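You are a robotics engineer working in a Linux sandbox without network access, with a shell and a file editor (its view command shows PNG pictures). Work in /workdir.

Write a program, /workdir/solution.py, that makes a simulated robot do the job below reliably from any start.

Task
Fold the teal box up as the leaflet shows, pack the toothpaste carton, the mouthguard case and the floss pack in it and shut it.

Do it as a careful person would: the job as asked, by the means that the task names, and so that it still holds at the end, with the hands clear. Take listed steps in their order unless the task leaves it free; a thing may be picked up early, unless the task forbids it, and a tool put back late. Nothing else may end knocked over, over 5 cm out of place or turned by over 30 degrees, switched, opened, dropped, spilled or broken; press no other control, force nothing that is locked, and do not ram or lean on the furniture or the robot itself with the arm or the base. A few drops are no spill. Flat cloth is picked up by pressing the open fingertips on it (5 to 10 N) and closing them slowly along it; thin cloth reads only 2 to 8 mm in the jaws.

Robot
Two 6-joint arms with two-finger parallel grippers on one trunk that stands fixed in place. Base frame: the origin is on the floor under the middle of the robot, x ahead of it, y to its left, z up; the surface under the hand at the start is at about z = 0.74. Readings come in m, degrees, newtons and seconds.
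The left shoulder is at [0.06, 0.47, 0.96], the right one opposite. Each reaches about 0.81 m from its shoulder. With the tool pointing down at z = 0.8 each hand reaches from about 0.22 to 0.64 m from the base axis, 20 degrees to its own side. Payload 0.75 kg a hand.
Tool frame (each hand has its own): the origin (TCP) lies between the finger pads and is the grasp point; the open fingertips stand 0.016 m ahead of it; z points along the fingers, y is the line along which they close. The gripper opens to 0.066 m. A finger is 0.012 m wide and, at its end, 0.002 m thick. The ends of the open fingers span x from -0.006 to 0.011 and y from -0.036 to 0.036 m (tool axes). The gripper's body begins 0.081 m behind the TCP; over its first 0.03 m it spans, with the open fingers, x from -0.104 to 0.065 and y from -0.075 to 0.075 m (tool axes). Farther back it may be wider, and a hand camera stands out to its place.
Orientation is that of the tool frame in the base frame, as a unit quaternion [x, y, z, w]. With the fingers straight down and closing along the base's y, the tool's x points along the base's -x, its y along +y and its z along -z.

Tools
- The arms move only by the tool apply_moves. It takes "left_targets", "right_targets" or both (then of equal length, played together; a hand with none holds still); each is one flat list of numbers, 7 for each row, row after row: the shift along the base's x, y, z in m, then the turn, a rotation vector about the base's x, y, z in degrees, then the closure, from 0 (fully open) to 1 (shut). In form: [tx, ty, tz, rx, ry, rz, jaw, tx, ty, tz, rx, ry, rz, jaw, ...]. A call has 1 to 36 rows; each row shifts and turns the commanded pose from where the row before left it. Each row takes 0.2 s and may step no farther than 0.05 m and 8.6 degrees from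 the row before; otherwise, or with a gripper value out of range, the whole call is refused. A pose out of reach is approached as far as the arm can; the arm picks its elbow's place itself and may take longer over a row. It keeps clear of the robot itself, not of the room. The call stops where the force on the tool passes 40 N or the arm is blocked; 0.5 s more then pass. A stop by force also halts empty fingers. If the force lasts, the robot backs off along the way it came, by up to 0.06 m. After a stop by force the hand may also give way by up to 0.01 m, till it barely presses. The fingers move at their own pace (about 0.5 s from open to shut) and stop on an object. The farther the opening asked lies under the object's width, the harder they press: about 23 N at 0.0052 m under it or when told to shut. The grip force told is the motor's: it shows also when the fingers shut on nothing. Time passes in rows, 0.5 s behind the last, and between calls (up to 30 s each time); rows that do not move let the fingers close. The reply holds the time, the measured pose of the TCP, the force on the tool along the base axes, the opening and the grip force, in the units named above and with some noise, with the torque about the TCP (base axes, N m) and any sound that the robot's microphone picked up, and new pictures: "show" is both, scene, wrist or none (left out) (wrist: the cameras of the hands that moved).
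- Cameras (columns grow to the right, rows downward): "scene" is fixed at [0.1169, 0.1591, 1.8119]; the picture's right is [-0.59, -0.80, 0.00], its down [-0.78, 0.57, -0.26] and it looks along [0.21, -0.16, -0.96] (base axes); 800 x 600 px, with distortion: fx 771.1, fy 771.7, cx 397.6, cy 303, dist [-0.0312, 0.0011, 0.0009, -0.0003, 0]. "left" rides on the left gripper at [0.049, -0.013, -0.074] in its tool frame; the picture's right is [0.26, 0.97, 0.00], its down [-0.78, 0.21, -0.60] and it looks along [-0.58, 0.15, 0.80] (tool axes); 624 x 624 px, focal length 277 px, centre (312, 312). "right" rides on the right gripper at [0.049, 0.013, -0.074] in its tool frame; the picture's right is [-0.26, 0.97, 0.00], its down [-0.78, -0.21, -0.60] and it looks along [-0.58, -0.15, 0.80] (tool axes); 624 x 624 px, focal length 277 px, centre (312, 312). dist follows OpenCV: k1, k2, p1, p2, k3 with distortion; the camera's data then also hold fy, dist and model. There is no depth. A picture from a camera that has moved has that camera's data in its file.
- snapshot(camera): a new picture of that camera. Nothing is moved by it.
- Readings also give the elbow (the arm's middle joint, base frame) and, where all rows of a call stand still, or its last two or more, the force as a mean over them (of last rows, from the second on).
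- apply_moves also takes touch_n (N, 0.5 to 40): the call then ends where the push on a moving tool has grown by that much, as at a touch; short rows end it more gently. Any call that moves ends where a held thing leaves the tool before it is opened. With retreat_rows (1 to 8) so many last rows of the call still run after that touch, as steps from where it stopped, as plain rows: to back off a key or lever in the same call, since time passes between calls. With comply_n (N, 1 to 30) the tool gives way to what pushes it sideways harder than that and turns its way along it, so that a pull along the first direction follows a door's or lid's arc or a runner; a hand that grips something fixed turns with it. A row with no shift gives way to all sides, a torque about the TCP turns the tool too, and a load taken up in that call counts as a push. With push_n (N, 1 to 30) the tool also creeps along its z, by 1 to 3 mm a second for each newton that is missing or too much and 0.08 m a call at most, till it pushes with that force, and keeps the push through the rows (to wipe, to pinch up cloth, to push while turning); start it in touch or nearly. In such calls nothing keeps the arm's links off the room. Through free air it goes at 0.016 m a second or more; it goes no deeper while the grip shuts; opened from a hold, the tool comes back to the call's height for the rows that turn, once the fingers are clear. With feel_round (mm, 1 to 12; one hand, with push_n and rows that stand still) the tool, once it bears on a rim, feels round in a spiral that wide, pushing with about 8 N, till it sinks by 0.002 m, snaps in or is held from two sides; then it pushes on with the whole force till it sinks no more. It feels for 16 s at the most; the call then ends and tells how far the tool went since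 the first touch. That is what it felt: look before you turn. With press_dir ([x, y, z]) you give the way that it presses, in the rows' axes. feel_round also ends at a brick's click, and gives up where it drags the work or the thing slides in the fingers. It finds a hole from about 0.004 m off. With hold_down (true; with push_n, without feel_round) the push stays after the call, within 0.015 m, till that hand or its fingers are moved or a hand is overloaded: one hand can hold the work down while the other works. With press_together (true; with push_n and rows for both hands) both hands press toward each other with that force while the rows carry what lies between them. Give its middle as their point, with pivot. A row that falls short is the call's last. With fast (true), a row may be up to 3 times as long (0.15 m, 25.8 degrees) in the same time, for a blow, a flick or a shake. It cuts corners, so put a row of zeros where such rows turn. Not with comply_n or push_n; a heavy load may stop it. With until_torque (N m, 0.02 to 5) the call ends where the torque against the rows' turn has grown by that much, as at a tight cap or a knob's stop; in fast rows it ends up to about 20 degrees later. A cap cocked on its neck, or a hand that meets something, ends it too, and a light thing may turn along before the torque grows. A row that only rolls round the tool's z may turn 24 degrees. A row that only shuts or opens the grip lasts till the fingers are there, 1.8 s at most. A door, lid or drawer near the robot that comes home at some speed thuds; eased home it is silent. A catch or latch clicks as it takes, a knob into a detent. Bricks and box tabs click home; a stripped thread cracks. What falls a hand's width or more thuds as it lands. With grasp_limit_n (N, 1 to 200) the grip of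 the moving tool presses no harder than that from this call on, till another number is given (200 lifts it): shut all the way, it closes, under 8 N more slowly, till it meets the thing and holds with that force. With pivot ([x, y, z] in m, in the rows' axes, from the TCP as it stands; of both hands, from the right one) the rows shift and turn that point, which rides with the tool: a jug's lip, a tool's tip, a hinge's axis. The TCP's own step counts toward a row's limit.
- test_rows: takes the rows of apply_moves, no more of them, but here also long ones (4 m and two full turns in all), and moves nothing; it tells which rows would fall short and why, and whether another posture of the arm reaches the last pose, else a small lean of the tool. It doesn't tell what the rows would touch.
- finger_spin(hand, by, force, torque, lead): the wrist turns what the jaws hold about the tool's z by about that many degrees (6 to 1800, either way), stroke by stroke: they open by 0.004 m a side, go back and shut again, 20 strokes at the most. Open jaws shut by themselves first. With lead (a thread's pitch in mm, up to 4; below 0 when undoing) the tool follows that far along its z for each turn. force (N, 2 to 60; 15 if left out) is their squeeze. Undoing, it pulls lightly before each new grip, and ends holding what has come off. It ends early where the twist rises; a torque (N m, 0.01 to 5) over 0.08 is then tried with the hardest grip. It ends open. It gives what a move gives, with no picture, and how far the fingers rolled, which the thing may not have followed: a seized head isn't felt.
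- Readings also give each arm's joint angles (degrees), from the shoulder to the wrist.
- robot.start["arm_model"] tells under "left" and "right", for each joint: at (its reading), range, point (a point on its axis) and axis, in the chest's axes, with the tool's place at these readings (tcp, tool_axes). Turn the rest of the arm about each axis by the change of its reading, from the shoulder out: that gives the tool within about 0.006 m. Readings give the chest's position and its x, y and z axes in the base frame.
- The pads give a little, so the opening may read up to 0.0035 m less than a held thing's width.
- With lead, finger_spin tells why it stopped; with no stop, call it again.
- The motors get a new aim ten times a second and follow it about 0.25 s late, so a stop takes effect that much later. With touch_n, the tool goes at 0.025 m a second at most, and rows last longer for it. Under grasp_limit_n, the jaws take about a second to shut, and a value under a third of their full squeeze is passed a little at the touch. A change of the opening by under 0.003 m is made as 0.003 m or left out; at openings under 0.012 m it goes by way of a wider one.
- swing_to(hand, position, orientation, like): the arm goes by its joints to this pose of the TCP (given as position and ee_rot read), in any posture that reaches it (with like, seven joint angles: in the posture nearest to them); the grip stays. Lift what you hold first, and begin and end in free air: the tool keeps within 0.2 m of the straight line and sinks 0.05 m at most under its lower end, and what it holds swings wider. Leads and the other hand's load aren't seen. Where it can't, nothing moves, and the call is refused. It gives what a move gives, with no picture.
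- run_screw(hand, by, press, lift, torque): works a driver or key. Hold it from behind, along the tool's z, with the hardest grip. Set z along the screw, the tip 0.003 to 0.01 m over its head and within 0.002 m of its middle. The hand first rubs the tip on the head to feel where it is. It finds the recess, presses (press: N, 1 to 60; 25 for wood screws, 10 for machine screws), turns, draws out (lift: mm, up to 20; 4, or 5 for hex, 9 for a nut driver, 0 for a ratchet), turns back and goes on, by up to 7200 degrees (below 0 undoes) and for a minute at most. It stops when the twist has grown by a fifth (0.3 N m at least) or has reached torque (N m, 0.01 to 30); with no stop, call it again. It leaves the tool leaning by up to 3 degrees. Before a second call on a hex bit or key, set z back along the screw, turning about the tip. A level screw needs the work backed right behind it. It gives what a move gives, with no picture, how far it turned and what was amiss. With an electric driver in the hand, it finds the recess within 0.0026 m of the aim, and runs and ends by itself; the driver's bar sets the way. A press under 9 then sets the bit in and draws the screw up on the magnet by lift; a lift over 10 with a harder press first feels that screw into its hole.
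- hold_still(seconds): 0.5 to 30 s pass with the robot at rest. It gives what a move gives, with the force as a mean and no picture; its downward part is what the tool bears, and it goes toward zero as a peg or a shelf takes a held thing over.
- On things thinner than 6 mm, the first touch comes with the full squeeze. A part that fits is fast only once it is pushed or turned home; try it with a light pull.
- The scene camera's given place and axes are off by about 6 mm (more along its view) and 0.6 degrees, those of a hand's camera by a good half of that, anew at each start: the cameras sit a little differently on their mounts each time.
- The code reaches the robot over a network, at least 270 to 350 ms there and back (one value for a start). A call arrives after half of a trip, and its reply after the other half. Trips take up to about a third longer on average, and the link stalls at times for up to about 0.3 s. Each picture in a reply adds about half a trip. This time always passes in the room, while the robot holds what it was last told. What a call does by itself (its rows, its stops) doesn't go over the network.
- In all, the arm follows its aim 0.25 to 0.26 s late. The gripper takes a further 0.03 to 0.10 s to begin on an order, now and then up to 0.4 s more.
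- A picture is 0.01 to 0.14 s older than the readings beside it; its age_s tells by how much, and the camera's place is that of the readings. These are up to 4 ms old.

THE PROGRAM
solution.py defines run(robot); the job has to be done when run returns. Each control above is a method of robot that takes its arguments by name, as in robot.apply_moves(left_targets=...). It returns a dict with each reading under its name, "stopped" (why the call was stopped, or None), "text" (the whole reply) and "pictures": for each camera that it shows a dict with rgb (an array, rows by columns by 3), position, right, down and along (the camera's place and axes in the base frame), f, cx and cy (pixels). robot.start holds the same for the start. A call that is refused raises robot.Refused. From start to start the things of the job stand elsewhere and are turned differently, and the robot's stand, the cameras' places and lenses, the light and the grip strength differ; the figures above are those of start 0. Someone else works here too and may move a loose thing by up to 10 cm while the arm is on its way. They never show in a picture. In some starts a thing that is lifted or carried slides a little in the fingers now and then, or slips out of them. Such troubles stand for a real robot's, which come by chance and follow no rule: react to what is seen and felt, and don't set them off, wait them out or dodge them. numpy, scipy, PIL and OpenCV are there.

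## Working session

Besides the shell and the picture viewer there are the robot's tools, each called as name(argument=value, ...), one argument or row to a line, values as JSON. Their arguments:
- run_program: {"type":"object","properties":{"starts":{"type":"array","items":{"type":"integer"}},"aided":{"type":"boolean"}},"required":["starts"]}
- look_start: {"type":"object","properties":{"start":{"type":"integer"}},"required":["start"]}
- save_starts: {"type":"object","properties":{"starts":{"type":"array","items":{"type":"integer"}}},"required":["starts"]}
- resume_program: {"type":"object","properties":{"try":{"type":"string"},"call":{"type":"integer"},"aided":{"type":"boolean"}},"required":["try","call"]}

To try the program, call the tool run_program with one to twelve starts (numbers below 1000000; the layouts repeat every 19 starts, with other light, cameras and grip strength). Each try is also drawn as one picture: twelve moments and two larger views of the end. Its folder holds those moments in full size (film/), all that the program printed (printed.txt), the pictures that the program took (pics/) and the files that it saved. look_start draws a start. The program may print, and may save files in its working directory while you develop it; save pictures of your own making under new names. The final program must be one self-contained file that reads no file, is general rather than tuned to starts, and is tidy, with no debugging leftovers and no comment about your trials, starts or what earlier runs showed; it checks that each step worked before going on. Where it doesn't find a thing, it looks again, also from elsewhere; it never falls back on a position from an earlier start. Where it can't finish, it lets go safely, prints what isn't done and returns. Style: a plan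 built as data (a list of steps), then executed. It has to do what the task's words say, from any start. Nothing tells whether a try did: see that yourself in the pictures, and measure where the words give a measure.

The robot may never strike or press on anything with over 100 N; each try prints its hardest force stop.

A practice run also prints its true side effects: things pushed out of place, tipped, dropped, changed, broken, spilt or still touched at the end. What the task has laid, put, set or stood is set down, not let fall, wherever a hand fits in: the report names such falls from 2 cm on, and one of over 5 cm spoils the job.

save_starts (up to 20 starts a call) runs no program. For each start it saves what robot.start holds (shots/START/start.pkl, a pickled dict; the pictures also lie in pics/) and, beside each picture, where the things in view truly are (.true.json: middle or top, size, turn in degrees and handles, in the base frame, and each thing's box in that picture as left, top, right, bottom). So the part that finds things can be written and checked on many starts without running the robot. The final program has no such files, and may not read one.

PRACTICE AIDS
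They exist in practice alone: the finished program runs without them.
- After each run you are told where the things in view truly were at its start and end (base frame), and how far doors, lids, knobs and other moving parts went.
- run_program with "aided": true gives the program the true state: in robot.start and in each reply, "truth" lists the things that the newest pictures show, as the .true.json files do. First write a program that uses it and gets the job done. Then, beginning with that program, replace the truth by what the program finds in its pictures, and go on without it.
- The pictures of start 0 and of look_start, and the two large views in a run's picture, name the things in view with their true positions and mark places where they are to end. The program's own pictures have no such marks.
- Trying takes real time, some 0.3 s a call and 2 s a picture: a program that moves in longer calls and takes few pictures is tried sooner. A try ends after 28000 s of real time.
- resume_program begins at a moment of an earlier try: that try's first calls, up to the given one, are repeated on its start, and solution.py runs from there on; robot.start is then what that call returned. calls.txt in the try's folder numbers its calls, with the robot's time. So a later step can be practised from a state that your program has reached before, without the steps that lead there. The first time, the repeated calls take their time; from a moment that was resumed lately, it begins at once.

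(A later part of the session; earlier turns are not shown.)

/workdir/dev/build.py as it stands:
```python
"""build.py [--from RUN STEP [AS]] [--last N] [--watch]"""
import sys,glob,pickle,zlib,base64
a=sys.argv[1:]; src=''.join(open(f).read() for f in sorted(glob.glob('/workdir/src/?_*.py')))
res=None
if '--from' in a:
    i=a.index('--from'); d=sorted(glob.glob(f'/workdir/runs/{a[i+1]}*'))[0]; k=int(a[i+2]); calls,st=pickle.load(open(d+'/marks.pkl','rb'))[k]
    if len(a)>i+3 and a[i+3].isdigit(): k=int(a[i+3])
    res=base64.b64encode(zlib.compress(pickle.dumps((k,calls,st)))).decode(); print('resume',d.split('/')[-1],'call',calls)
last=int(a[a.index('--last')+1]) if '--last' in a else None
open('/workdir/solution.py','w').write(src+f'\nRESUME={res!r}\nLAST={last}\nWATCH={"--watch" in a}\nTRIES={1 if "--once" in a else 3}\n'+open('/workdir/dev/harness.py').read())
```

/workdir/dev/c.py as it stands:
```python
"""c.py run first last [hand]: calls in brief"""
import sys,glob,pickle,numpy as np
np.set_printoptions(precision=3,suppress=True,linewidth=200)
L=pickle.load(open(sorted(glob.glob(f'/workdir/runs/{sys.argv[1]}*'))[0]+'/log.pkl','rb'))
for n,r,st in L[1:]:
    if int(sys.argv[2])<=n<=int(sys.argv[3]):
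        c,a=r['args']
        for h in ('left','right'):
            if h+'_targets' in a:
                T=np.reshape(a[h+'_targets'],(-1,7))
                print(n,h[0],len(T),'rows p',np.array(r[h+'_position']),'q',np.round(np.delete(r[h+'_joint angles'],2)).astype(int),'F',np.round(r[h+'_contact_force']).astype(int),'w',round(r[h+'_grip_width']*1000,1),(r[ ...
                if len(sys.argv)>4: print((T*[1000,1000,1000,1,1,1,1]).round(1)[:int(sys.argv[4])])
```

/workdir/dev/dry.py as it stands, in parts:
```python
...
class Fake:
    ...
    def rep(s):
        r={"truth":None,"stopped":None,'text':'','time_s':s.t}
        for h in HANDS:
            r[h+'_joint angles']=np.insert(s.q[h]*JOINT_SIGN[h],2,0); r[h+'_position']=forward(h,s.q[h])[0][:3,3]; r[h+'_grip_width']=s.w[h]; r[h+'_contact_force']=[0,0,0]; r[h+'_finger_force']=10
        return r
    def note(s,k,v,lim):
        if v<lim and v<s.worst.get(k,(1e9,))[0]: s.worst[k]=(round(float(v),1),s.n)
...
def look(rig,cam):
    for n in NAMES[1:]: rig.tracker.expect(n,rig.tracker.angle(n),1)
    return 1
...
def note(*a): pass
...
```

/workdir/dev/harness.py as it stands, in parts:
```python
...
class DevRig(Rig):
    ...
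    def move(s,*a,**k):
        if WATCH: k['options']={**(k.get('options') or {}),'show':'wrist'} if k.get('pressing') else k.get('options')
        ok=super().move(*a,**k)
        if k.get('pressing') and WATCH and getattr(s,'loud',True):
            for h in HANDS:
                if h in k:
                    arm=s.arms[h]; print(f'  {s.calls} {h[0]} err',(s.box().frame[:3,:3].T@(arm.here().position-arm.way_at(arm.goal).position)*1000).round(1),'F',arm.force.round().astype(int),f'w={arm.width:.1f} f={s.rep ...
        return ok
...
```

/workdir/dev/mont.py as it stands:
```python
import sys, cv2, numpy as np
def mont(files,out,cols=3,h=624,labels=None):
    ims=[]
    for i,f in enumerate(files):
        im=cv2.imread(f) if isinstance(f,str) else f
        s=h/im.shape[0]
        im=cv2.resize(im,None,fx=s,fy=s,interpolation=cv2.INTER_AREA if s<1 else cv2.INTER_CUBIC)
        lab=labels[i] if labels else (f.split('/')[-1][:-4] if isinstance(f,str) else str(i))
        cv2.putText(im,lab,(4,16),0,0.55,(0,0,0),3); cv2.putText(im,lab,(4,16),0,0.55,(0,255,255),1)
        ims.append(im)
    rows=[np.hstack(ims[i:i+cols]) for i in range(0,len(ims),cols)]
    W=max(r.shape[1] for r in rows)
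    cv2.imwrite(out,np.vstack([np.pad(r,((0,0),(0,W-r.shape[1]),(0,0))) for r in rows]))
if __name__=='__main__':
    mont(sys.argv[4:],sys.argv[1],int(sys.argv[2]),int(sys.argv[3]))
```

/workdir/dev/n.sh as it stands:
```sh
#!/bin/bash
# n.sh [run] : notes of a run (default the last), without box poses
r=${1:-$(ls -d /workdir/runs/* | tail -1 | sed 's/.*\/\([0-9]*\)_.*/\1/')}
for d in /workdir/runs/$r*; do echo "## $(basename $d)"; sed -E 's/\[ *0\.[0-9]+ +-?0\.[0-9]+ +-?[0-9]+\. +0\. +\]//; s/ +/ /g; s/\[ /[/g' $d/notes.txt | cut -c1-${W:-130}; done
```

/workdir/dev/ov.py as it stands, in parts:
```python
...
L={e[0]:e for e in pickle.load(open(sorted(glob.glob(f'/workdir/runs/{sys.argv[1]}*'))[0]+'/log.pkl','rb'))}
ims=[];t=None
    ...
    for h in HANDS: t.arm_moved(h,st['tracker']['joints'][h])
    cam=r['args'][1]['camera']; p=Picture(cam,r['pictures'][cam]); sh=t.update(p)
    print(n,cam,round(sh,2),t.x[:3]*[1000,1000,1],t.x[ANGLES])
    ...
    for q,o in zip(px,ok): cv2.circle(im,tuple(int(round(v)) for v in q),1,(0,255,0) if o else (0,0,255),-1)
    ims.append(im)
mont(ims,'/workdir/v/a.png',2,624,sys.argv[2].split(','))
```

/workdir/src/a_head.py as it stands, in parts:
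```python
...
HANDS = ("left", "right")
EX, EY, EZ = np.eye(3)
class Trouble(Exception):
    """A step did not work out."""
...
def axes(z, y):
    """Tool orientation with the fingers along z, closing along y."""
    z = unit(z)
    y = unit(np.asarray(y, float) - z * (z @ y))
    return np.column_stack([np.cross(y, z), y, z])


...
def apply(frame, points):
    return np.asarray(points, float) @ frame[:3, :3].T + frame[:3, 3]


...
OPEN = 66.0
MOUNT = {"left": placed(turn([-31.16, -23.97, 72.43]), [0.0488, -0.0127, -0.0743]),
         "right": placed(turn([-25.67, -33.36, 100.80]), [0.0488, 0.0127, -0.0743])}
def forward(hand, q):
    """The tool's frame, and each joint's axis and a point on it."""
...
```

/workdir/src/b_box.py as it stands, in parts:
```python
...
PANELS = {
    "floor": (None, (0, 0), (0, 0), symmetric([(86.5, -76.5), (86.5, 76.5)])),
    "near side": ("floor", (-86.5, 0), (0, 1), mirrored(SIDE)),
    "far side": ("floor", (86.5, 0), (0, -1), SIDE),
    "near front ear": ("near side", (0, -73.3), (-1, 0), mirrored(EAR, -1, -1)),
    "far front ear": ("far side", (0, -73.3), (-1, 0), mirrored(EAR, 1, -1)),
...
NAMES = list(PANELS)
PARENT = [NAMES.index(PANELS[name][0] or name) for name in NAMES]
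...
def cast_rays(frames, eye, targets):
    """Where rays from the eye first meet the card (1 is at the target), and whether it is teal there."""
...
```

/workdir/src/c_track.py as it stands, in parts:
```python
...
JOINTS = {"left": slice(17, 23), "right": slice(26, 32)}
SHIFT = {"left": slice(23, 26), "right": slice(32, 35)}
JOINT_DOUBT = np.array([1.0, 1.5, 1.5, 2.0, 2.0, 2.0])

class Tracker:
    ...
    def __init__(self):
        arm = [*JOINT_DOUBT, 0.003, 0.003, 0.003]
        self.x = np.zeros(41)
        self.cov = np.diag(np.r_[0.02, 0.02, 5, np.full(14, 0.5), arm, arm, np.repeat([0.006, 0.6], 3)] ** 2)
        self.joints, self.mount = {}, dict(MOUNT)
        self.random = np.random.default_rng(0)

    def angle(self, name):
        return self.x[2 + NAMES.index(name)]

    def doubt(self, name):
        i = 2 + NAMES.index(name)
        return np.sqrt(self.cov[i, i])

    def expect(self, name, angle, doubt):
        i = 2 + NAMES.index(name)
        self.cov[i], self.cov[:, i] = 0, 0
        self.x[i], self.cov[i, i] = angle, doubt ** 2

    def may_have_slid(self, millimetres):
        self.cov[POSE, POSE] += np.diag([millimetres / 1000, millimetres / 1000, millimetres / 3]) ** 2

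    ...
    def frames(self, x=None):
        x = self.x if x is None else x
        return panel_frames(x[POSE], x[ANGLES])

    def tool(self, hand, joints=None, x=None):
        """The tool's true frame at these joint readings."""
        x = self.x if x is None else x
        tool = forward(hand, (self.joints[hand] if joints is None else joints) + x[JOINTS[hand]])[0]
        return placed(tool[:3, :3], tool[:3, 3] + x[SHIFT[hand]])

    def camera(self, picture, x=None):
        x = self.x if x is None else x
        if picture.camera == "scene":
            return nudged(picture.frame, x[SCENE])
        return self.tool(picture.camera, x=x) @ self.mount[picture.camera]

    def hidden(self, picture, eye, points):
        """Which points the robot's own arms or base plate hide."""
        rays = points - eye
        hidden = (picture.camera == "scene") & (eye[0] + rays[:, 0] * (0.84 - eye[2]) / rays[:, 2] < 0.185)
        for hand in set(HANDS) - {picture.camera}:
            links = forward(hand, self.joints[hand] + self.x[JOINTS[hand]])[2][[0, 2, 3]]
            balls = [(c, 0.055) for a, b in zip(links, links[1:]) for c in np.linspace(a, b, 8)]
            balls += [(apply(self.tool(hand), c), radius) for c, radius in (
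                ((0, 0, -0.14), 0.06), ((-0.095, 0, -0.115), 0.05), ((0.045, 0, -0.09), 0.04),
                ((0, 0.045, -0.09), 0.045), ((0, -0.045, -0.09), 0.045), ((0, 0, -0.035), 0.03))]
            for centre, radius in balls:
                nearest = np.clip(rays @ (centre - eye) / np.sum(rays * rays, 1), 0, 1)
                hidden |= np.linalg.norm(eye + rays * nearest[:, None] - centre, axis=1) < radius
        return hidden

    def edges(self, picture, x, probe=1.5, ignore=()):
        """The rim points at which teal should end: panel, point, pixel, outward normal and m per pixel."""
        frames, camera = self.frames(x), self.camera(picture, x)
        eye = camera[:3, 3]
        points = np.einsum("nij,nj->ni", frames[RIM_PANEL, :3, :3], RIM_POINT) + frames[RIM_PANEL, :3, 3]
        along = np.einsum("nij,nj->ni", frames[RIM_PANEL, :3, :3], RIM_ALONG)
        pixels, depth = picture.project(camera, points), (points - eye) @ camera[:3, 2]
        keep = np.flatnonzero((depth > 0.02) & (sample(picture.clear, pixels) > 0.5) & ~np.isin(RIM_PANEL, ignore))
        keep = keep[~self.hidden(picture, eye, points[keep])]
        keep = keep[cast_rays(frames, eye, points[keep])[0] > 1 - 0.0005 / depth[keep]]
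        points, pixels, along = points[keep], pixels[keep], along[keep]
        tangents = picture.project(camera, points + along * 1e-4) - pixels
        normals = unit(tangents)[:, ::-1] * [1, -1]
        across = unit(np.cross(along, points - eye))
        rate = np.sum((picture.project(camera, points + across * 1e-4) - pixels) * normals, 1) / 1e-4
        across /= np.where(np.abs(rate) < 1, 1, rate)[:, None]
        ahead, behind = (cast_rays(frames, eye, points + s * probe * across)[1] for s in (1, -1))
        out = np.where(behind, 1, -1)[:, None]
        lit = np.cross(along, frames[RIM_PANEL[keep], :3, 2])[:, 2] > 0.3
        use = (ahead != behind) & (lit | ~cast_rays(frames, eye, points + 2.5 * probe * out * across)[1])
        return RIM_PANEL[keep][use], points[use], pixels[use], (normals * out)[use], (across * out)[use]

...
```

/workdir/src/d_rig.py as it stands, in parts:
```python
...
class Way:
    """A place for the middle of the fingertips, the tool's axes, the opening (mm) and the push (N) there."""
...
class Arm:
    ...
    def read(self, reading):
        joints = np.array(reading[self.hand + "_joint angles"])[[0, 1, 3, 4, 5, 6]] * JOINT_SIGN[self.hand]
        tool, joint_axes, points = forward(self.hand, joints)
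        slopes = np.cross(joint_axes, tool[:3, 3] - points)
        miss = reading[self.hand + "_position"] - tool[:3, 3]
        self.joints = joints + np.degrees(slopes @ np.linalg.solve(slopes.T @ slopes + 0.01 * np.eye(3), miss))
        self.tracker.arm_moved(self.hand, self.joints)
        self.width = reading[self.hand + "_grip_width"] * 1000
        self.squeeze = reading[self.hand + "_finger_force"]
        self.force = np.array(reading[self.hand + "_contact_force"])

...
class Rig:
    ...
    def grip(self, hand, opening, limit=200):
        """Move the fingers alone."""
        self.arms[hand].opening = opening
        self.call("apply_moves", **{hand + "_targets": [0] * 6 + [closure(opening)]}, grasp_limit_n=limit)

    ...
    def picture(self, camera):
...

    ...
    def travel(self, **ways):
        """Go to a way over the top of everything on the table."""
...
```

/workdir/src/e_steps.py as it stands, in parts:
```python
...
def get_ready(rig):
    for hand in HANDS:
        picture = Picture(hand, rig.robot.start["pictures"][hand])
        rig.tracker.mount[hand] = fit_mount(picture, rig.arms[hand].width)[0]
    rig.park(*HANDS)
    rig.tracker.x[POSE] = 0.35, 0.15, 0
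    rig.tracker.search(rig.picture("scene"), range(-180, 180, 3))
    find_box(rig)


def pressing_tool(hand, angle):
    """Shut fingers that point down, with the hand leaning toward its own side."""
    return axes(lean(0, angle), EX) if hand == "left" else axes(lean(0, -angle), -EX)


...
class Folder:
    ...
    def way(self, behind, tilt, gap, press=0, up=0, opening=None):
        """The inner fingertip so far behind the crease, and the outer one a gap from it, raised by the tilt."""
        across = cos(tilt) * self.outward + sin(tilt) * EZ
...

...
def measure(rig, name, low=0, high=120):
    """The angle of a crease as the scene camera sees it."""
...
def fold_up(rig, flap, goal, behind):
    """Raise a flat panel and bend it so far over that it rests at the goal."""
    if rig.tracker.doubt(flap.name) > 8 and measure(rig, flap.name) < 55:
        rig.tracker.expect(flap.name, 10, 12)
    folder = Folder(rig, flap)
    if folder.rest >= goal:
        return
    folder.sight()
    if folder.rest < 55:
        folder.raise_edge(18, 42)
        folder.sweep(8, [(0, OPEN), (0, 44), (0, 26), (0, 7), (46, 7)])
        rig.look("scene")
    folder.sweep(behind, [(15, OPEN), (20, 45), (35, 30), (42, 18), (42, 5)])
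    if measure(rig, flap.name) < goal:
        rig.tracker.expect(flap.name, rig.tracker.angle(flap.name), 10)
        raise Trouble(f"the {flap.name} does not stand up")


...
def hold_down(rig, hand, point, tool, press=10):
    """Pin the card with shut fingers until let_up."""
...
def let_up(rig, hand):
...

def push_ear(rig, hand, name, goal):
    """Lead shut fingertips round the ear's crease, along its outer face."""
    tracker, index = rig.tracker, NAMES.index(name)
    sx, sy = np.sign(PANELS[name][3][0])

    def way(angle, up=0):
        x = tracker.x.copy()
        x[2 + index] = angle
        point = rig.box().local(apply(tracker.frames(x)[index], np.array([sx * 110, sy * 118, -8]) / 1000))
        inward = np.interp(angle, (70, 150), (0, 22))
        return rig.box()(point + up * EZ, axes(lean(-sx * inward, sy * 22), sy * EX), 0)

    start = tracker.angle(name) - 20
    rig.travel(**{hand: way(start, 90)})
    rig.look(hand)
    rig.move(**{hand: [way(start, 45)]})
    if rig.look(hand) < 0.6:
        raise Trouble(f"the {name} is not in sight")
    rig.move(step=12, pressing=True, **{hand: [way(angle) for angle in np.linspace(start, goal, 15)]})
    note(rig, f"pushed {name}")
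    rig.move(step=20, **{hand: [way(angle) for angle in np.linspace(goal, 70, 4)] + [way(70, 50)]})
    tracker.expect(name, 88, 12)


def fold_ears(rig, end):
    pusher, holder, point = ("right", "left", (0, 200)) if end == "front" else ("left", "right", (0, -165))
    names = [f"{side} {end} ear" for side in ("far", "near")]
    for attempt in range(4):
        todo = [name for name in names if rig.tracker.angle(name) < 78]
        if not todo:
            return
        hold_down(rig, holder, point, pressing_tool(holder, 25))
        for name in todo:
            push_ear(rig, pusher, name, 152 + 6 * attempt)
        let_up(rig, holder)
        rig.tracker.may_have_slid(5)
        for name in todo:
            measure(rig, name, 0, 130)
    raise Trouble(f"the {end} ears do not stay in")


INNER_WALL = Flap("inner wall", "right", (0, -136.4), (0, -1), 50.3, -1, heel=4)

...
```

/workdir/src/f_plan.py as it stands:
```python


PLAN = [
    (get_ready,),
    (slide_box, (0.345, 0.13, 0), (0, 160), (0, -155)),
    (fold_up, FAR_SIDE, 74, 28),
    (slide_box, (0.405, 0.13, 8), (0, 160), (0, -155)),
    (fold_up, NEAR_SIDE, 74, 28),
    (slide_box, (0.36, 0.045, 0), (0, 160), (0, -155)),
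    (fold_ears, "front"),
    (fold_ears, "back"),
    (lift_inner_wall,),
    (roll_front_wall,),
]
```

View /workdir/v/a.png

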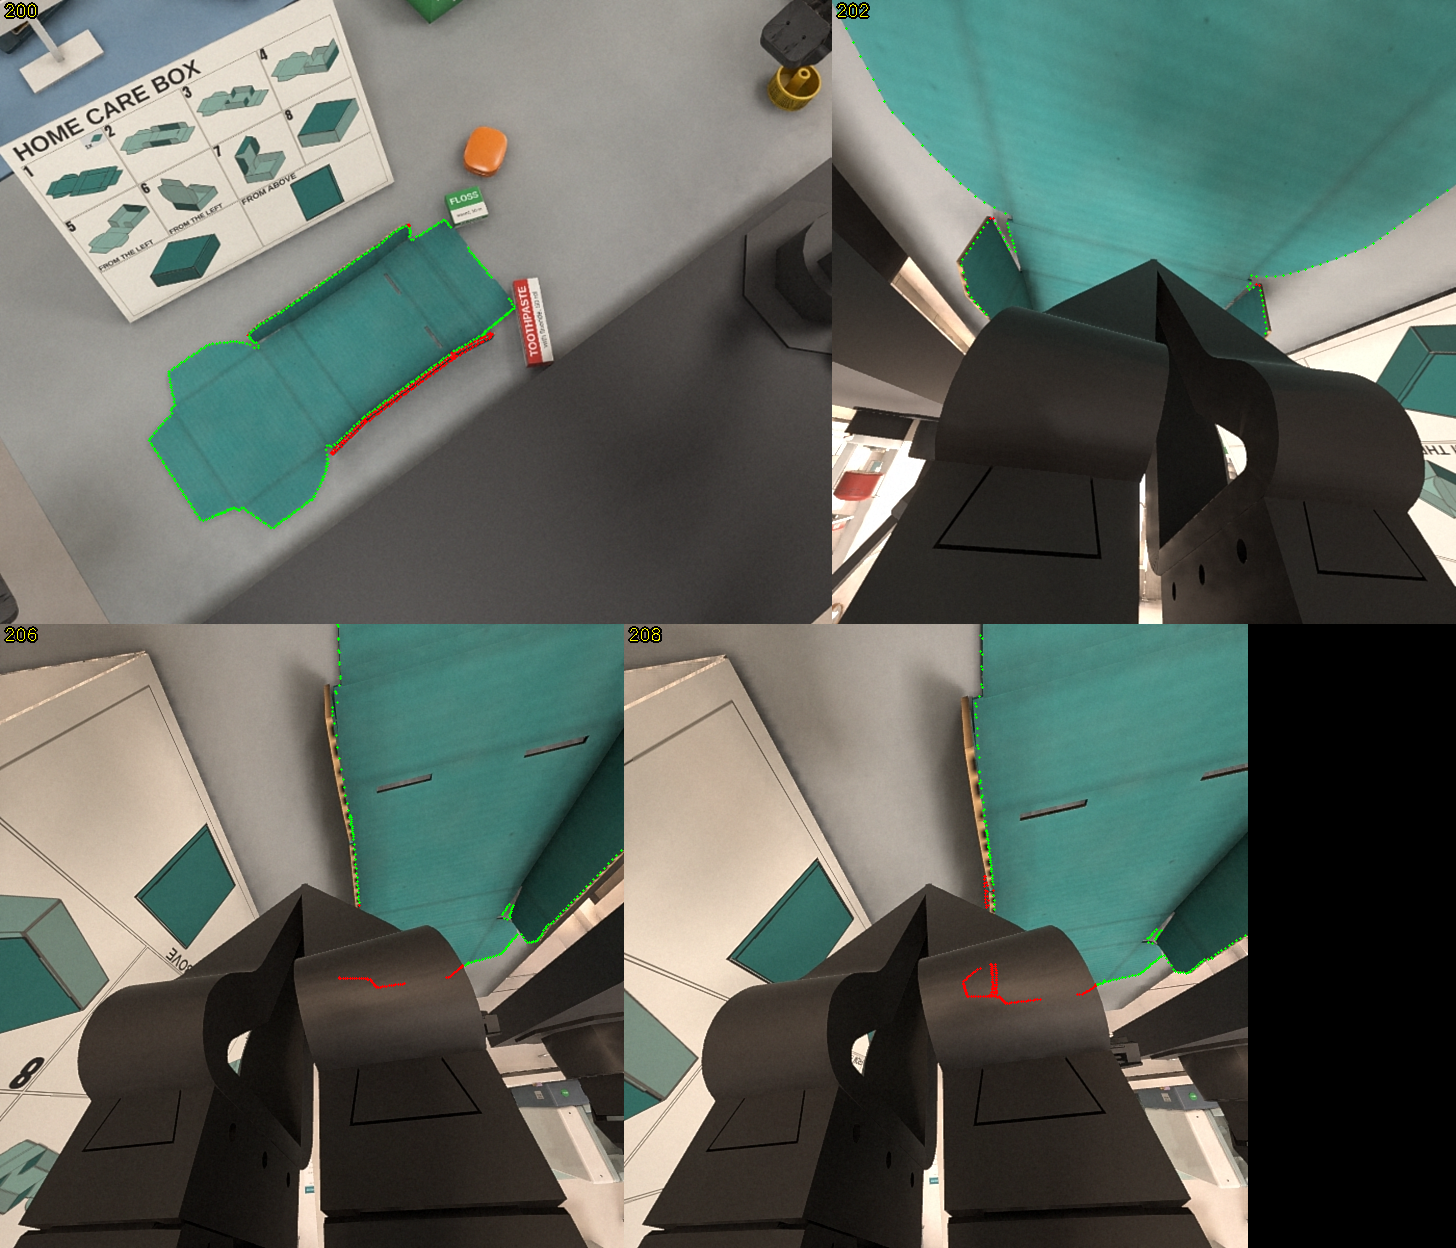

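```bash
cd /workdir; python3 - <<'E'
p='src/c_track.py'; s=open(p).read()
s=s.replace('''        use = (ahead != behind) & (lit | ~cast_rays(frames, eye, points + 2.5 * probe * out * across)[1])
''','''        beyond, within = (cast_rays(frames, eye, points + px * out * across)[1] for px in (2.5 * probe, -4))
        use = (ahead != behind) & within & (lit | ~beyond)
''')
a=s.index("        for hand in set(HANDS) - {picture.camera}:"); b=s.index("    def edges(")
s=s[:a]+'''        for hand in HANDS:
            links = forward(hand, self.joints[hand] + self.x[JOINTS[hand]])[2][[0, 2, 3]]
            balls = [(c, 0.055) for a, b in zip(links, links[1:]) for c in np.linspace(a, b, 8)]
            balls += [(apply(self.tool(hand), c), radius) for c, radius in HAND_BALLS]
            if hand == picture.camera:
                knuckles = [(0.014, side * (self.width[hand] / 2000 + 0.013), -0.034) for side in (1, -1)]
                balls = [(c, 0.017) for c in apply(self.tool(hand), knuckles)]
            for centre, radius in balls:
                nearest = np.clip(rays @ (centre - eye) / np.sum(rays * rays, 1), 0, 1)
                hidden |= np.linalg.norm(eye + rays * nearest[:, None] - centre, axis=1) < radius
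        return hidden

'''+s[b:]
s=s.replace('''JOINT_DOUBT =''','''HAND_BALLS = [((0, 0, -0.14), 0.06), ((-0.095, 0, -0.115), 0.05), ((0.045, 0, -0.09), 0.04),
              ((0, 0.045, -0.09), 0.045), ((0, -0.045, -0.09), 0.045), ((0, 0, -0.035), 0.03)]
JOINT_DOUBT =''')
s=s.replace("self.joints, self.mount = {}, dict(MOUNT)","self.joints, self.width, self.mount = {}, dict.fromkeys(HANDS, OPEN), dict(MOUNT)")
open(p,'w').write(s)
p='src/d_rig.py'; s=open(p).read()
s=s.replace('''        self.width = reading[self.hand + "_grip_width"] * 1000''','''        self.width = self.tracker.width[self.hand] = reading[self.hand + "_grip_width"] * 1000''')
open(p,'w').write(s)
p='dev/ov.py'; s=open(p).read()
s=s.replace("    cam=r['args']","    t.width={h:[e[1] for k,e in L.items() if (k=='start' or k<=n) and 'left_position' in e[1]][-1][h+'_grip_width']*1000 for h in HANDS}\n    cam=r['args']")
s=s.replace("    ims.append(im)","""    if '--mask' in sys.argv:
        F=t.camera(p); u,v=np.meshgrid(np.arange(0,624,8),np.arange(0,624,8)); P=apply(F,np.c_[(u.ravel()-312)/277,(v.ravel()-312)/277,np.ones(u.size)]*0.3)
        for a,b in np.c_[u.ravel(),v.ravel()][t.hidden(p,F[:3,3],P)]: cv2.circle(im,(int(a),int(b)),1,(255,0,255),-1)
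    ims.append(im)""")
s=s.replace("2,624,","*((3,420) if len(ims)>2 else (2,600)),")
open(p,'w').write(s)
E
python3 dev/ov.py 033 110,202,208 nfe=-6:4 ffe=-6:4 nbe=-6:4 fbe=-6:4 --mask --fresh
```

```text
110 left 1.0 [394.6 125.7   4.9] [ 0.  85.6  0.1 -4.8 -4.6 -6.  -0.   0.1  0.1 -0.1 -0.2  0.1 -0.  -0.2]
202 left 0.98 [363.2  49.6   0.1] [86.1 85.4 -6.  -6.  -9.5 -6.  -0.1  0.1  0.1 -0.1 -0.2  0.1 -0.1 -0.4]
208 right 0.86 [361.1  48.4  -0.1] [86.  85.4 -6.  -3.7 -9.8 -6.  -0.1  0.1  0.1 -0.2 -0.2  0.1 -0.2 -0.3]
```

View /workdir/v/a.png

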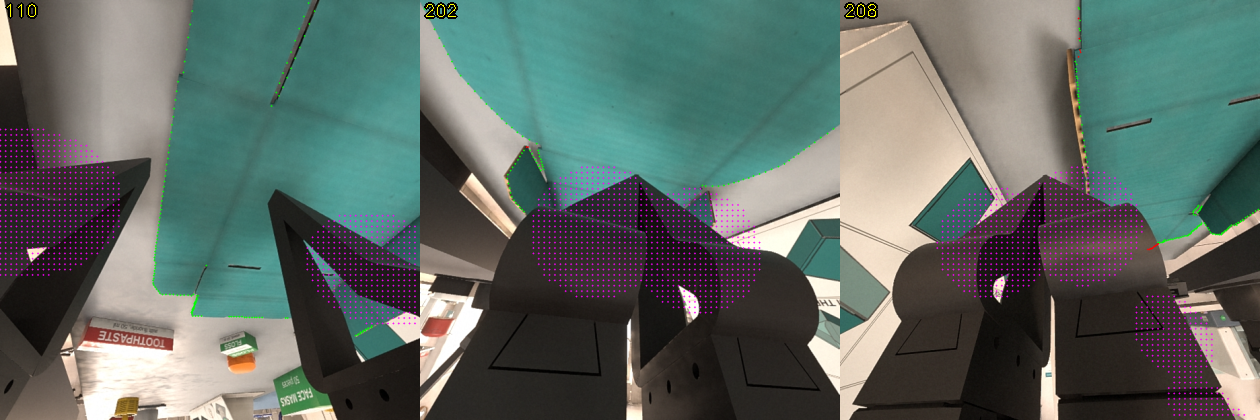

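```bash
cd /workdir; python3 - <<'E'
p='src/c_track.py'; s=open(p).read()
s=s.replace("(0.014, side * (self.width[hand] / 2000 + 0.013), -0.034)","(0.017, side * (self.width[hand] / 2000 + 0.014), -0.043)")
open(p,'w').write(s)
p='src/e_steps.py'; s=open(p).read()
s=s.replace('''    if measure(rig, flap.name) < goal:
''','''    for ear in (name for name in NAMES if PANELS[name][0] == flap.name):
        rig.tracker.expect(ear, -5, 5)
    if measure(rig, flap.name) < goal:
''')
s=s.replace('''    names = [f"{side} {end} ear" for side in ("far", "near")]
''','''    names = [f"{side} {end} ear" for side in ("far", "near")]
    for n in NAMES[3:7]: rig.tracker.doubt(n) < 1 and abs(rig.tracker.angle(n)) < 1 and rig.tracker.expect(n, -6, 4) #DEV
''')
s=s.replace('''    rig.move(step=20, **{hand: [way(angle) for angle in np.linspace(goal, 70, 4)] + [way(70, 50)]})
    tracker.expect(name, 88, 12)
''','''    rig.move(step=20, **{hand: [way(angle) for angle in np.linspace(goal, 70, 4)] + [way(70, 50)]})
    tracker.expect(name, 88, 12)
    tracker.expect(PANELS[name][0], tracker.angle(PANELS[name][0]), 4)
''')
open(p,'w').write(s)
E
python3 dev/ov.py 033 200,206,208 nfe=-6:4 ffe=-6:4 nbe=-6:4 fbe=-6:4 | cut -c1-60; python3 dev/build.py --from 033_start0 6 --last 8 --once
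```

```text
200 scene 0.95 [363.1  49.7   0.1] [86.1 85.4 -7.8 -4.3 -8.1
206 right 1.0 [361.6  48.7  -0.1] [86.2 85.4 -7.9 -4.1 -9.2 
208 right 1.0 [361.1  48.4  -0.2] [86.2 85.4 -7.9 -4.1 -9.9 
resume 033_start0 call 200
```

resume_program(
  try="033_start0",
  call=200,
  aided=true,
)

```text
start 0: the program ran to its end; ended at 409 s after 14 calls; force stops 0; side effects: wj kit lid is still touched; picture: runs/034_start0/film.png
truly, at the start (base frame, m): teal box middle [0.332, 0.114, 0.741], turned -10.0 degrees; toothpaste carton middle [0.253, -0.136, 0.753], turned -16.0 degrees; teal box inside top [0.332, 0.116, 0.743], turned -10.0 degrees; mouthguard case middle [0.487, -0.256, 0.752], turned 124.0 degrees; floss pack middle [0.434, -0.159, 0.75], turned -126.0 degrees; teal box back wall middle [0.35, 0.216, 0.741], turned to -0.0 degrees (shut 90.0, open 0.0); teal box front wall middle [0.313, 0.013, 0.741], turned to -0.0 degrees (shut 90.0, open 0.0); teal box left side middle [0.22, 0.134, 0.741], turned to -0.0 degrees (shut 90.0, open 0.0); teal box right side middle [0.443, 0.094, 0.741], turned to -0.0 degrees (shut 90.0, open 0.0); teal box wall top middle [0.308, -0.017, 0.741], turned to -0.0 degrees (shut 90.0, open 0.0); teal box left back ear middle [0.239, 0.235, 0.741], turned to 0.0 degrees (shut 90.0, open 0.0); teal box right back ear middle [0.461, 0.195, 0.741], turned to 0.0 degrees (shut 90.0, open 0.0); teal box left front ear middle [0.202, 0.034, 0.741], turned to -0.0 degrees (shut 90.0, open 0.0); teal box right front ear middle [0.425, -0.007, 0.741], turned to -0.0 degrees (shut 90.0, open 0.0); teal box inner wall middle [0.303, -0.046, 0.741], turned to -0.0 degrees (shut 90.0, open 0.0); teal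 box lid middle [0.367, 0.313, 0.741], turned to 0.0 degrees (shut 90.0, open 0.0)
truly, at the end (base frame, m): teal box middle [0.348, 0.036, 0.742], turned -3.0 degrees; toothpaste carton middle [0.239, -0.156, 0.753], turned -32.0 degrees; teal box inside top [0.348, 0.038, 0.743], turned -3.0 degrees; mouthguard case middle [0.487, -0.256, 0.752], turned 124.0 degrees; floss pack middle [0.435, -0.185, 0.75], turned -106.0 degrees; teal box lid middle [0.358, 0.237, 0.741], turned to 0.2 degrees (shut 90.0, open 0.0); teal box left front ear middle [0.249, -0.061, 0.769], turned to -9.3 degrees (shut 90.0, open 0.0); teal box lid flap middle [0.364, 0.33, 0.741], turned to 0.0 degrees (shut 90.0, open 0.0); teal box left lid wing middle [0.257, 0.246, 0.742], turned to 0.2 degrees (shut 90.0, open 0.0); teal box back wall middle [0.353, 0.139, 0.742], turned to 0.0 degrees (shut 90.0, open 0.0); teal box right lid wing middle [0.461, 0.235, 0.742], turned to 0.1 degrees (shut 90.0, open 0.0); teal box front wall middle [0.342, -0.067, 0.742], turned to -1.0 degrees (shut 90.0, open 0.0); teal box wall top middle [0.34, -0.097, 0.741], turned to 0.8 degrees (shut 90.0, open 0.0); teal box left side middle [0.259, 0.041, 0.769], turned to 86.4 degrees (shut 90.0, open 0.0); teal box inner wall middle [0.339, -0.126, 0.742], turned to 1.0 degrees (shut 90.0, open 0.0); teal box right back ear middle [0.444, 0.133, 0.768], turned to -4.5 degrees (shut 90.0, open 0.0)
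truly, parts that move: teal box back wall turns from 90 (shut) to 0 (open) degrees: -0 at the start, -0 to 0.1 on the way, 0 at the end; teal box front wall turns from 90 (shut) to 0 (open) degrees: -0 at the start, -1.1 to 0.1 on the way, -1 at the end; teal box left side turns from 90 (shut) to 0 (open) degrees: -0 at the start, -0 to 147.2 on the way, 86.4 at the end; teal box right side turns from 90 (shut) to 0 (open) degrees: -0 at the start, -0 to 128.9 on the way, 86 at the end; teal box wall top turns from 90 (shut) to 0 (open) degrees: -0 at the start, -0.1 to 0.9 on the way, 0.8 at the end; teal box left back ear turns from 90 (shut) to 0 (open) degrees: 0 at the start, -25.4 to 0 on the way, -9.4 at the end; teal box right back ear turns from 90 (shut) to 0 (open) degrees: 0 at the start, -4.5 to 0 on the way, -4.5 at the end; teal box left front ear turns from 90 (shut) to 0 (open) degrees: -0 at the start, -25.1 to -0 on the way, -9.3 at the end
```

```bash
cd /workdir; W=170 dev/n.sh
```

```text
## 034_start0
== 6 fold_ears call 200 t=382.2
 202 see left 0.97 d[7.3 9.6 0.1] ns=86 fs=84 ffe=-4(-6) nbe=-9 fbe=-4
 204 press 0.4/24 ns=86 fs=84 nfe=-9 ffe=-4 nbe=-9 fbe=-4
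 206 see right 0.93 d[3.6 11.9 -0.1] ns=86 fs=84 nfe=-9(-6) ffe=-4 nbe=-9 fbe=-4
 208 see right 0.94 d[1.3 10.3 -0.2] ns=86 fs=84 nfe=-9(-6) ffe=-4 nbe=-9 fbe=-4
 209 pushed far front ear ns=86 fs=129 nfe=-9 nbe=-9 fbe=-4
 212 see right 0.53 d[12.3 11.3 2.8] ns=86 fs=86 nfe=-9(-6) ffe=6(88) nbe=-9 fbe=-4
 214 see right 0.26 d[12.3 11.3 2.8] ns=86 fs=86 nfe=-9(-6) ffe=6(88) nbe=-9 fbe=-4
 214 TROUBLE the near front ear is not in sight ['fold_ears', 'push_ear'] ns=86 fs=86 nfe=-9 ffe=6 nbe=-9 fbe=-4
```

```bash
cd /workdir; python3 dev/c.py 034 205 211 | cut -c1-130; ls runs/034_start0/film; python3 dev/mont.py v/a.png 3 380 $(ls runs/034_start0/film/*.png | tail -8 | head -6)
```

```text
205 r 15 rows p [ 0.478 -0.067  0.869] q [ 38  43  64  19  62 -59] F [-18 -14   1] w 0.0 
207 r 2 rows p [ 0.476 -0.064  0.827] q [ 39  45  68  20  54 -60] F [5 3 5] w 0.0 
209 r 19 rows p [ 0.416 -0.001  0.782] q [ 54  44  83 -12  24 -19] F [ -7 -14   6] w 0.0 
210 r 10 rows p [ 0.409 -0.063  0.826] q [ 44  36  85  22  45 -57] F [-2 -1 -9] w 0.0 
211 r 8 rows p [ 0.245 -0.07   0.87 ] q [ 60  15 112  18  35 -41] F [4 4 6] w 0.0 
00_183s.png
01_195s.png
02_218s.png
03_230s.png
04_257s.png
05_275s.png
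06_307s.png
07_323s.png
08_359s.png
09_378s.png
10_404s.png
11_409s.png
```

View /workdir/v/a.png

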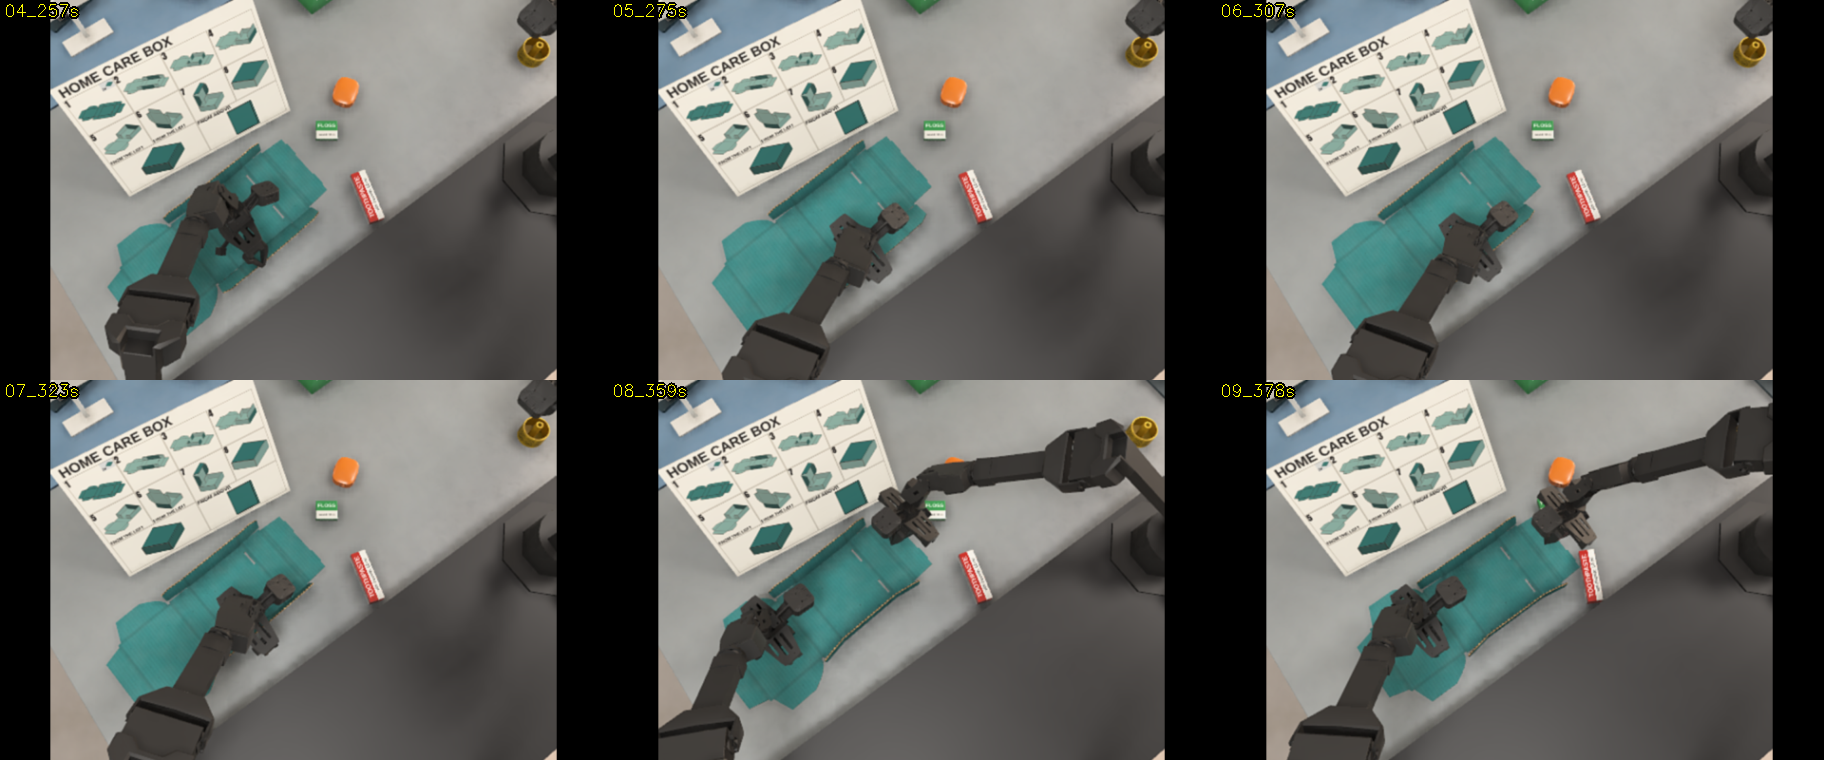

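```bash
cd /workdir; python3 - <<'E'
p='src/e_steps.py'; s=open(p).read()
a=s.index('def push_ear'); b=s.index('INNER_WALL =')
s=s[:a]+'''def turn_ear(rig, hand, name, goal):
    """Take the ear between the fingers from above and turn it about its crease."""
    tracker, index = rig.tracker, NAMES.index(name)
    sx, sy = np.sign(PANELS[name][3][0])

    def way(angle, up=0, opening=None):
        x = tracker.x.copy()
        x[2 + index], x[2 + PARENT[index]] = angle, np.interp(angle, (50, 110), (81, 88))
        frame = tracker.frames(x)[index]
        tool = frame[:3, :3] @ axes(-sx * EX, -sy * EZ)
        return Way(apply(frame, np.array([sx * 113, sy * 114, 0]) / 1000) + up * EZ / 1000, tool, opening)

    start = max(0, tracker.angle(name))
    rig.travel(**{hand: way(start, 90, 50)})
    rig.look(hand)
    rig.move(**{hand: [way(start, 38)]})
    if rig.look(hand) < 0.6:
        raise Trouble(f"the {name} is not in sight")
    rig.move(step=15, pressing=True, **{hand: [way(start, 38, 36), way(start)]})
    tracker.expect(name, 88, 12)
    rig.grip(hand, 0, 20)
    if not 1.2 < rig.arms[hand].width < 6:
        raise Trouble(f"the {name} is not between the fingers")
    for part in np.array_split(np.linspace(start, goal, 20), 5):
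        rig.move(step=12, pressing=True, **{hand: [way(angle) for angle in part]})
        note(rig, f"{part[-1]:.0f} w={rig.arms[hand].width:.1f} F={rig.arms[hand].force.round()}")
    rig.move(step=12, pressing=True, **{hand: [way(angle) for angle in np.linspace(goal, 90, 8)]})
    rig.grip(hand, 24)
    rig.move(step=20, **{hand: [way(90, 45)]})
    note(rig, "let go")
    tracker.expect(PANELS[name][0], 84, 4)
    tracker.may_have_slid(5)


def fold_ears(rig, end):
    hand, holder, point = ("right", "left", (0, 200)) if end == "front" else ("left", "right", (0, -165))
    names = [f"{side} {end} ear" for side in ("far", "near")]
    for n in NAMES[3:7]: rig.tracker.doubt(n) < 1 and abs(rig.tracker.angle(n)) < 1 and rig.tracker.expect(n, -6, 4) #DEV
    for attempt in range(3):
        for name in names:
            if rig.tracker.doubt(name) > 8:
                measure(rig, name, -10, 130)
        todo = [name for name in names if rig.tracker.angle(name) < 78]
        if not todo:
            return
        hold_down(rig, holder, point, pressing_tool(holder, 25))
        for name in todo:
            turn_ear(rig, hand, name, 152 + 6 * attempt)
        let_up(rig, holder)
    raise Trouble(f"the {end} ears do not stay in")


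'''+s[b:]
open(p,'w').write(s)
p='src/f_plan.py'; s=open(p).read()
s=s.replace('''    (slide_box, (0.36, 0.045, 0), (0, 160), (0, -155)),
    (fold_ears, "front"),
    (fold_ears, "back"),
''','''    (slide_box, (0.355, 0.045, 0), (0, 160), (0, -155)),
    (fold_ears, "back"),
    (slide_box, (0.345, -0.015, 0), (0, 160), (0, -155)),
    (fold_ears, "front"),
''')
open(p,'w').write(s)
p='dev/dry.py'; s=open(p).read()
s=s.replace("r[h+'_grip_width']=s.w[h]","r[h+'_grip_width']=max(s.w[h],0.003)")
open(p,'w').write(s)
E
python3 dev/dry.py | tail -6;  python3 dev/build.py --from 033_start0 6 --last 9 --once
```

```text
5 slide_box t=227 {}
6 fold_ears t=291 {'hands': (9.4, 24)}
7 slide_box t=305 {}
8 fold_ears t=370 {'hands': (39.2, 25)}
9 lift_inner_wall t=421 {}
10 roll_front_wall t=449 {'hands': (30.8, 15)}
resume 033_start0 call 200
```

```bash
cd /workdir; sed -i 's/hold_down(rig, holder, point, pressing_tool(holder, 25))/hold_down(rig, holder, point, axes(lean(0, 20 * np.sign(point[1])), EY))/' src/e_steps.py; python3 dev/dry.py | tail -5;  python3 dev/build.py --from 033_start0 6 --last 9 --once
```

```text
6 fold_ears t=292 {}
7 slide_box t=305 {}
8 fold_ears t=371 {}
9 lift_inner_wall t=422 {}
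10 roll_front_wall t=450 {'hands': (30.8, 15)}
resume 033_start0 call 200
```

resume_program(
  try="033_start0",
  call=200,
  aided=true,
)

```text
start 0: the program ran to its end; ended at 566 s after 88 calls; force stops 0; side effects: none; picture: runs/035_start0/film.png
truly, at the start (base frame, m): teal box middle [0.332, 0.114, 0.741], turned -10.0 degrees; toothpaste carton middle [0.253, -0.136, 0.753], turned -16.0 degrees; teal box inside top [0.332, 0.116, 0.743], turned -10.0 degrees; mouthguard case middle [0.487, -0.256, 0.752], turned 124.0 degrees; floss pack middle [0.434, -0.159, 0.75], turned -126.0 degrees; teal box back wall middle [0.35, 0.216, 0.741], turned to -0.0 degrees (shut 90.0, open 0.0); teal box front wall middle [0.313, 0.013, 0.741], turned to -0.0 degrees (shut 90.0, open 0.0); teal box left side middle [0.22, 0.134, 0.741], turned to -0.0 degrees (shut 90.0, open 0.0); teal box right side middle [0.443, 0.094, 0.741], turned to -0.0 degrees (shut 90.0, open 0.0); teal box wall top middle [0.308, -0.017, 0.741], turned to -0.0 degrees (shut 90.0, open 0.0); teal box left back ear middle [0.239, 0.235, 0.741], turned to 0.0 degrees (shut 90.0, open 0.0); teal box right back ear middle [0.461, 0.195, 0.741], turned to 0.0 degrees (shut 90.0, open 0.0); teal box left front ear middle [0.202, 0.034, 0.741], turned to -0.0 degrees (shut 90.0, open 0.0); teal box right front ear middle [0.425, -0.007, 0.741], turned to -0.0 degrees (shut 90.0, open 0.0); teal box inner wall middle [0.303, -0.046, 0.741], turned to -0.0 degrees (shut 90.0, open 0.0); teal box lid middle [0.367, 0.313, 0.741], turned to 0.0 degrees (shut 90.0, open 0.0)
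truly, at the end (base frame, m): teal box middle [0.351, -0.023, 0.742], turned 0.0 degrees; toothpaste carton middle [0.224, -0.175, 0.753], turned -57.0 degrees; teal box inside top [0.351, -0.021, 0.743], turned 0.0 degrees; mouthguard case middle [0.497, -0.268, 0.752], turned 121.0 degrees; floss pack middle [0.447, -0.23, 0.75], turned -52.0 degrees; new sieve middle [0.3, -0.7, 0.766], turned -90.0 degrees; teal box lid flap middle [0.35, 0.272, 0.742], turned to 0.1 degrees (shut 90.0, open 0.0); teal box inner wall middle [0.351, -0.185, 0.742], turned to 0.0 degrees (shut 90.0, open 0.0)
truly, parts that move: teal box back wall turns from 90 (shut) to 0 (open) degrees: -0 at the start, -1.1 to 0.1 on the way, -0 at the end; teal box front wall turns from 90 (shut) to 0 (open) degrees: -0 at the start, -4.4 to 0.1 on the way, 0 at the end; teal box left side turns from 90 (shut) to 0 (open) degrees: -0 at the start, -0 to 88 on the way, 85.8 at the end; teal box right side turns from 90 (shut) to 0 (open) degrees: -0 at the start, -0 to 87.2 on the way, 84.8 at the end; teal box wall top turns from 90 (shut) to 0 (open) degrees: -0 at the start, -0.1 to 1.4 on the way, -0 at the end; teal box left back ear turns from 90 (shut) to 0 (open) degrees: 0 at the start, -9.4 to 151.4 on the way, 79.2 at the end; teal box right back ear turns from 90 (shut) to 0 (open) degrees: 0 at the start, -4.5 to 149.5 on the way, 78.7 at the end; teal box left front ear turns from 90 (shut) to 0 (open) degrees: -0 at the start, -9.3 to 151.1 on the way, 79.4 at the end
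```

```bash
cd /workdir; W=150 dev/n.sh
```

```text
## 035_start0
== 6 fold_ears call 200 t=382.2
 202 see right 1.00 d[5.6 7.9 -0.1] ns=86 fs=84 nfe=-9(-6) ffe=-4(-6) nbe=-9(-6) fbe=-4(-6)
 204 press -3.7/20 ns=86 fs=84 nfe=-9 ffe=-4 nbe=-9 fbe=-4
 205 press -0.0/24 ns=86 fs=84 nfe=-9 ffe=-4 nbe=-9 fbe=-4
 207 see left 0.98 d[4.2 5.7 -1.1] ns=86 fs=84 nfe=-9(-6) ffe=-4(-6) nbe=-9 fbe=-4
 209 see left 0.95 d[3. 5.4 -1.1] ns=86 fs=84 nfe=-9(-6) ffe=-4(-6) nbe=-9 fbe=-4
 212 24 w=2.0 F=[12. -8. -4.] ns=86 fs=80 nfe=-9 ffe=-4 nbe=-9 fbe=23
 213 56 w=2.0 F=[16. -12. -4.] ns=86 fs=81 nfe=-9 ffe=-4 nbe=-9 fbe=56
 214 88 w=2.0 F=[-4. 4. -2.] ns=86 fs=85 nfe=-9 ffe=-4 nbe=-9 fbe=87
 215 120 w=2.0 F=[-14. 14. 3.] ns=86 fs=87 nfe=-9 ffe=-4 nbe=-9 fbe=120
 216 152 w=2.1 F=[-18. 18. 5.] ns=86 fs=84 nfe=-9 ffe=-4 nbe=-9 fbe=150
 219 let go ns=86 fs=84 nfe=-9 ffe=-4 nbe=-9 fbe=79
 221 see left 0.95 d[1.4 4.6 -1.3] ns=86 fs=84 nfe=-9(-6) ffe=-4(-6) nbe=-9 fbe=79(88)
 223 see left 0.93 d[1.8 3.7 -1.1] ns=86 fs=84 nfe=-9(-6) ffe=-4(-6) nbe=-9 fbe=79(88)
 226 24 w=2.0 F=[-5. 8. 3.] ns=81 fs=84 nfe=-9 ffe=-4 nbe=22 fbe=79
 227 56 w=2.0 F=[-5. 9. 3.] ns=81 fs=84 nfe=-9 ffe=-4 nbe=55 fbe=79
 228 88 w=2.1 F=[-5. 8. 1.] ns=84 fs=84 nfe=-9 ffe=-4 nbe=86 fbe=79
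 229 120 w=2.2 F=[-6. 9. 1.] ns=86 fs=84 nfe=-9 ffe=-4 nbe=119 fbe=79 front=-2 inner=2
 230 152 w=2.2 F=[-6. 9. 1.] ns=86 fs=84 nfe=-9 ffe=-4 nbe=151 fbe=79 front=-4 inner=3
 233 let go ns=84 fs=84 nfe=-9 ffe=-4 nbe=79 fbe=79
 236 see scene 0.98 d[4.8 6.6 -0.9] ns=84 fs=84 nfe=-9 ffe=-4 nbe=79(88) fbe=79(88)
 236 measured far back ear 79.0 ns=84 fs=84 nfe=-9 ffe=-4 nbe=79 fbe=79
 237 see scene 0.98 d[4.7 6.4 -0.9] ns=84 fs=84 nfe=-9 ffe=-4 nbe=79(88) fbe=79
 237 measured near back ear 78.0 ns=84 fs=84 nfe=-9 ffe=-4 nbe=79 fbe=79
== 7 slide_box call 237 t=None
 240 press -1.9/16 -1.4/20 ns=84 fs=84 nfe=-9 ffe=-4 nbe=79 fbe=79
 241 press -0.1/22 -0.0/20 ns=84 fs=84 nfe=-9 ffe=-4 nbe=79 fbe=79
 247 press -2.4/12 -1.2/16 ns=84 fs=84 nfe=-9 ffe=-4 nbe=79 fbe=79
 248 press -0.1/16 -0.2/20 ns=84 fs=84 nfe=-9 ffe=-4 nbe=79 fbe=79
== 8 fold_ears call 251 t=None
 255 press -2.7/22 ns=84 fs=84 nfe=-9 ffe=-4 nbe=79 fbe=79
 256 press 0.0/24 ns=84 fs=84 nfe=-9 ffe=-4 nbe=79 fbe=79
 263 24 w=2.0 F=[15. 11. -2.] ns=84 fs=80 nfe=-9 ffe=23 nbe=79 fbe=79
 264 56 w=2.0 F=[15. 14. -2.] ns=84 fs=81 nfe=-9 ffe=55 nbe=79 fbe=79
 265 88 w=2.0 F=[-14. -14. 2.] ns=84 fs=85 nfe=-9 ffe=88 nbe=79 fbe=79
 266 120 w=2.0 F=[-14. -16. 3.] ns=84 fs=87 nfe=-9 ffe=119 nbe=79 fbe=79
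 267 152 w=2.0 F=[-12. -11. 3.] ns=84 fs=87 nfe=-9 ffe=150 nbe=79 fbe=79
 270 let go ns=84 fs=85 nfe=-9 ffe=79 nbe=79 fbe=79
 272 see right 0.83 d[-0.7 9.1 -0.3] ns=84 fs=85 nfe=-9 ffe=79(88) nbe=79 fbe=79
 274 see right 0.78 d[-0.7 9.7 -0.4] ns=84 fs=85 nfe=-9 ffe=79(88) nbe=79 fbe=79
 277 24 w=2.0 F=[-8. -12. 2.] ns=81 fs=85 nfe=23 ffe=79 nbe=79 fbe=79
 278 56 w=2.0 F=[-8. -12. 1.] ns=82 fs=85 nfe=55 ffe=79 nbe=79 fbe=79
 279 88 w=2.0 F=[-9. -13. 2.] ns=86 fs=85 nfe=87 ffe=79 nbe=79 fbe=79
 280 120 w=2.0 F=[-7. -12. 2.] ns=88 fs=85 nfe=119 ffe=79 nbe=79 fbe=79
 281 152 w=2.0 F=[-9. -17. 3.] ns=88 fs=85 nfe=151 ffe=79 nbe=79 fbe=79
 284 let go ns=86 fs=85 nfe=79 ffe=79 nbe=79 fbe=79
 287 see scene 0.98 d[3.2 6. -0.4] ns=86 fs=85 nfe=79(88) ffe=79(88) nbe=79 fbe=79
 287 measured far front ear 79.0 ns=86 fs=85 nfe=79 ffe=79 nbe=79 fbe=79
 288 see scene 0.98 d[3.1 5.9 -0.4] ns=86 fs=85 nfe=79(88) ffe=79 nbe=79 fbe=79
 288 measured near front ear 79.0 ns=86 fs=85 nfe=79 ffe=79 nbe=79 fbe=79
== 9 END call 288 [0.354 -0.017 -0.384]
```

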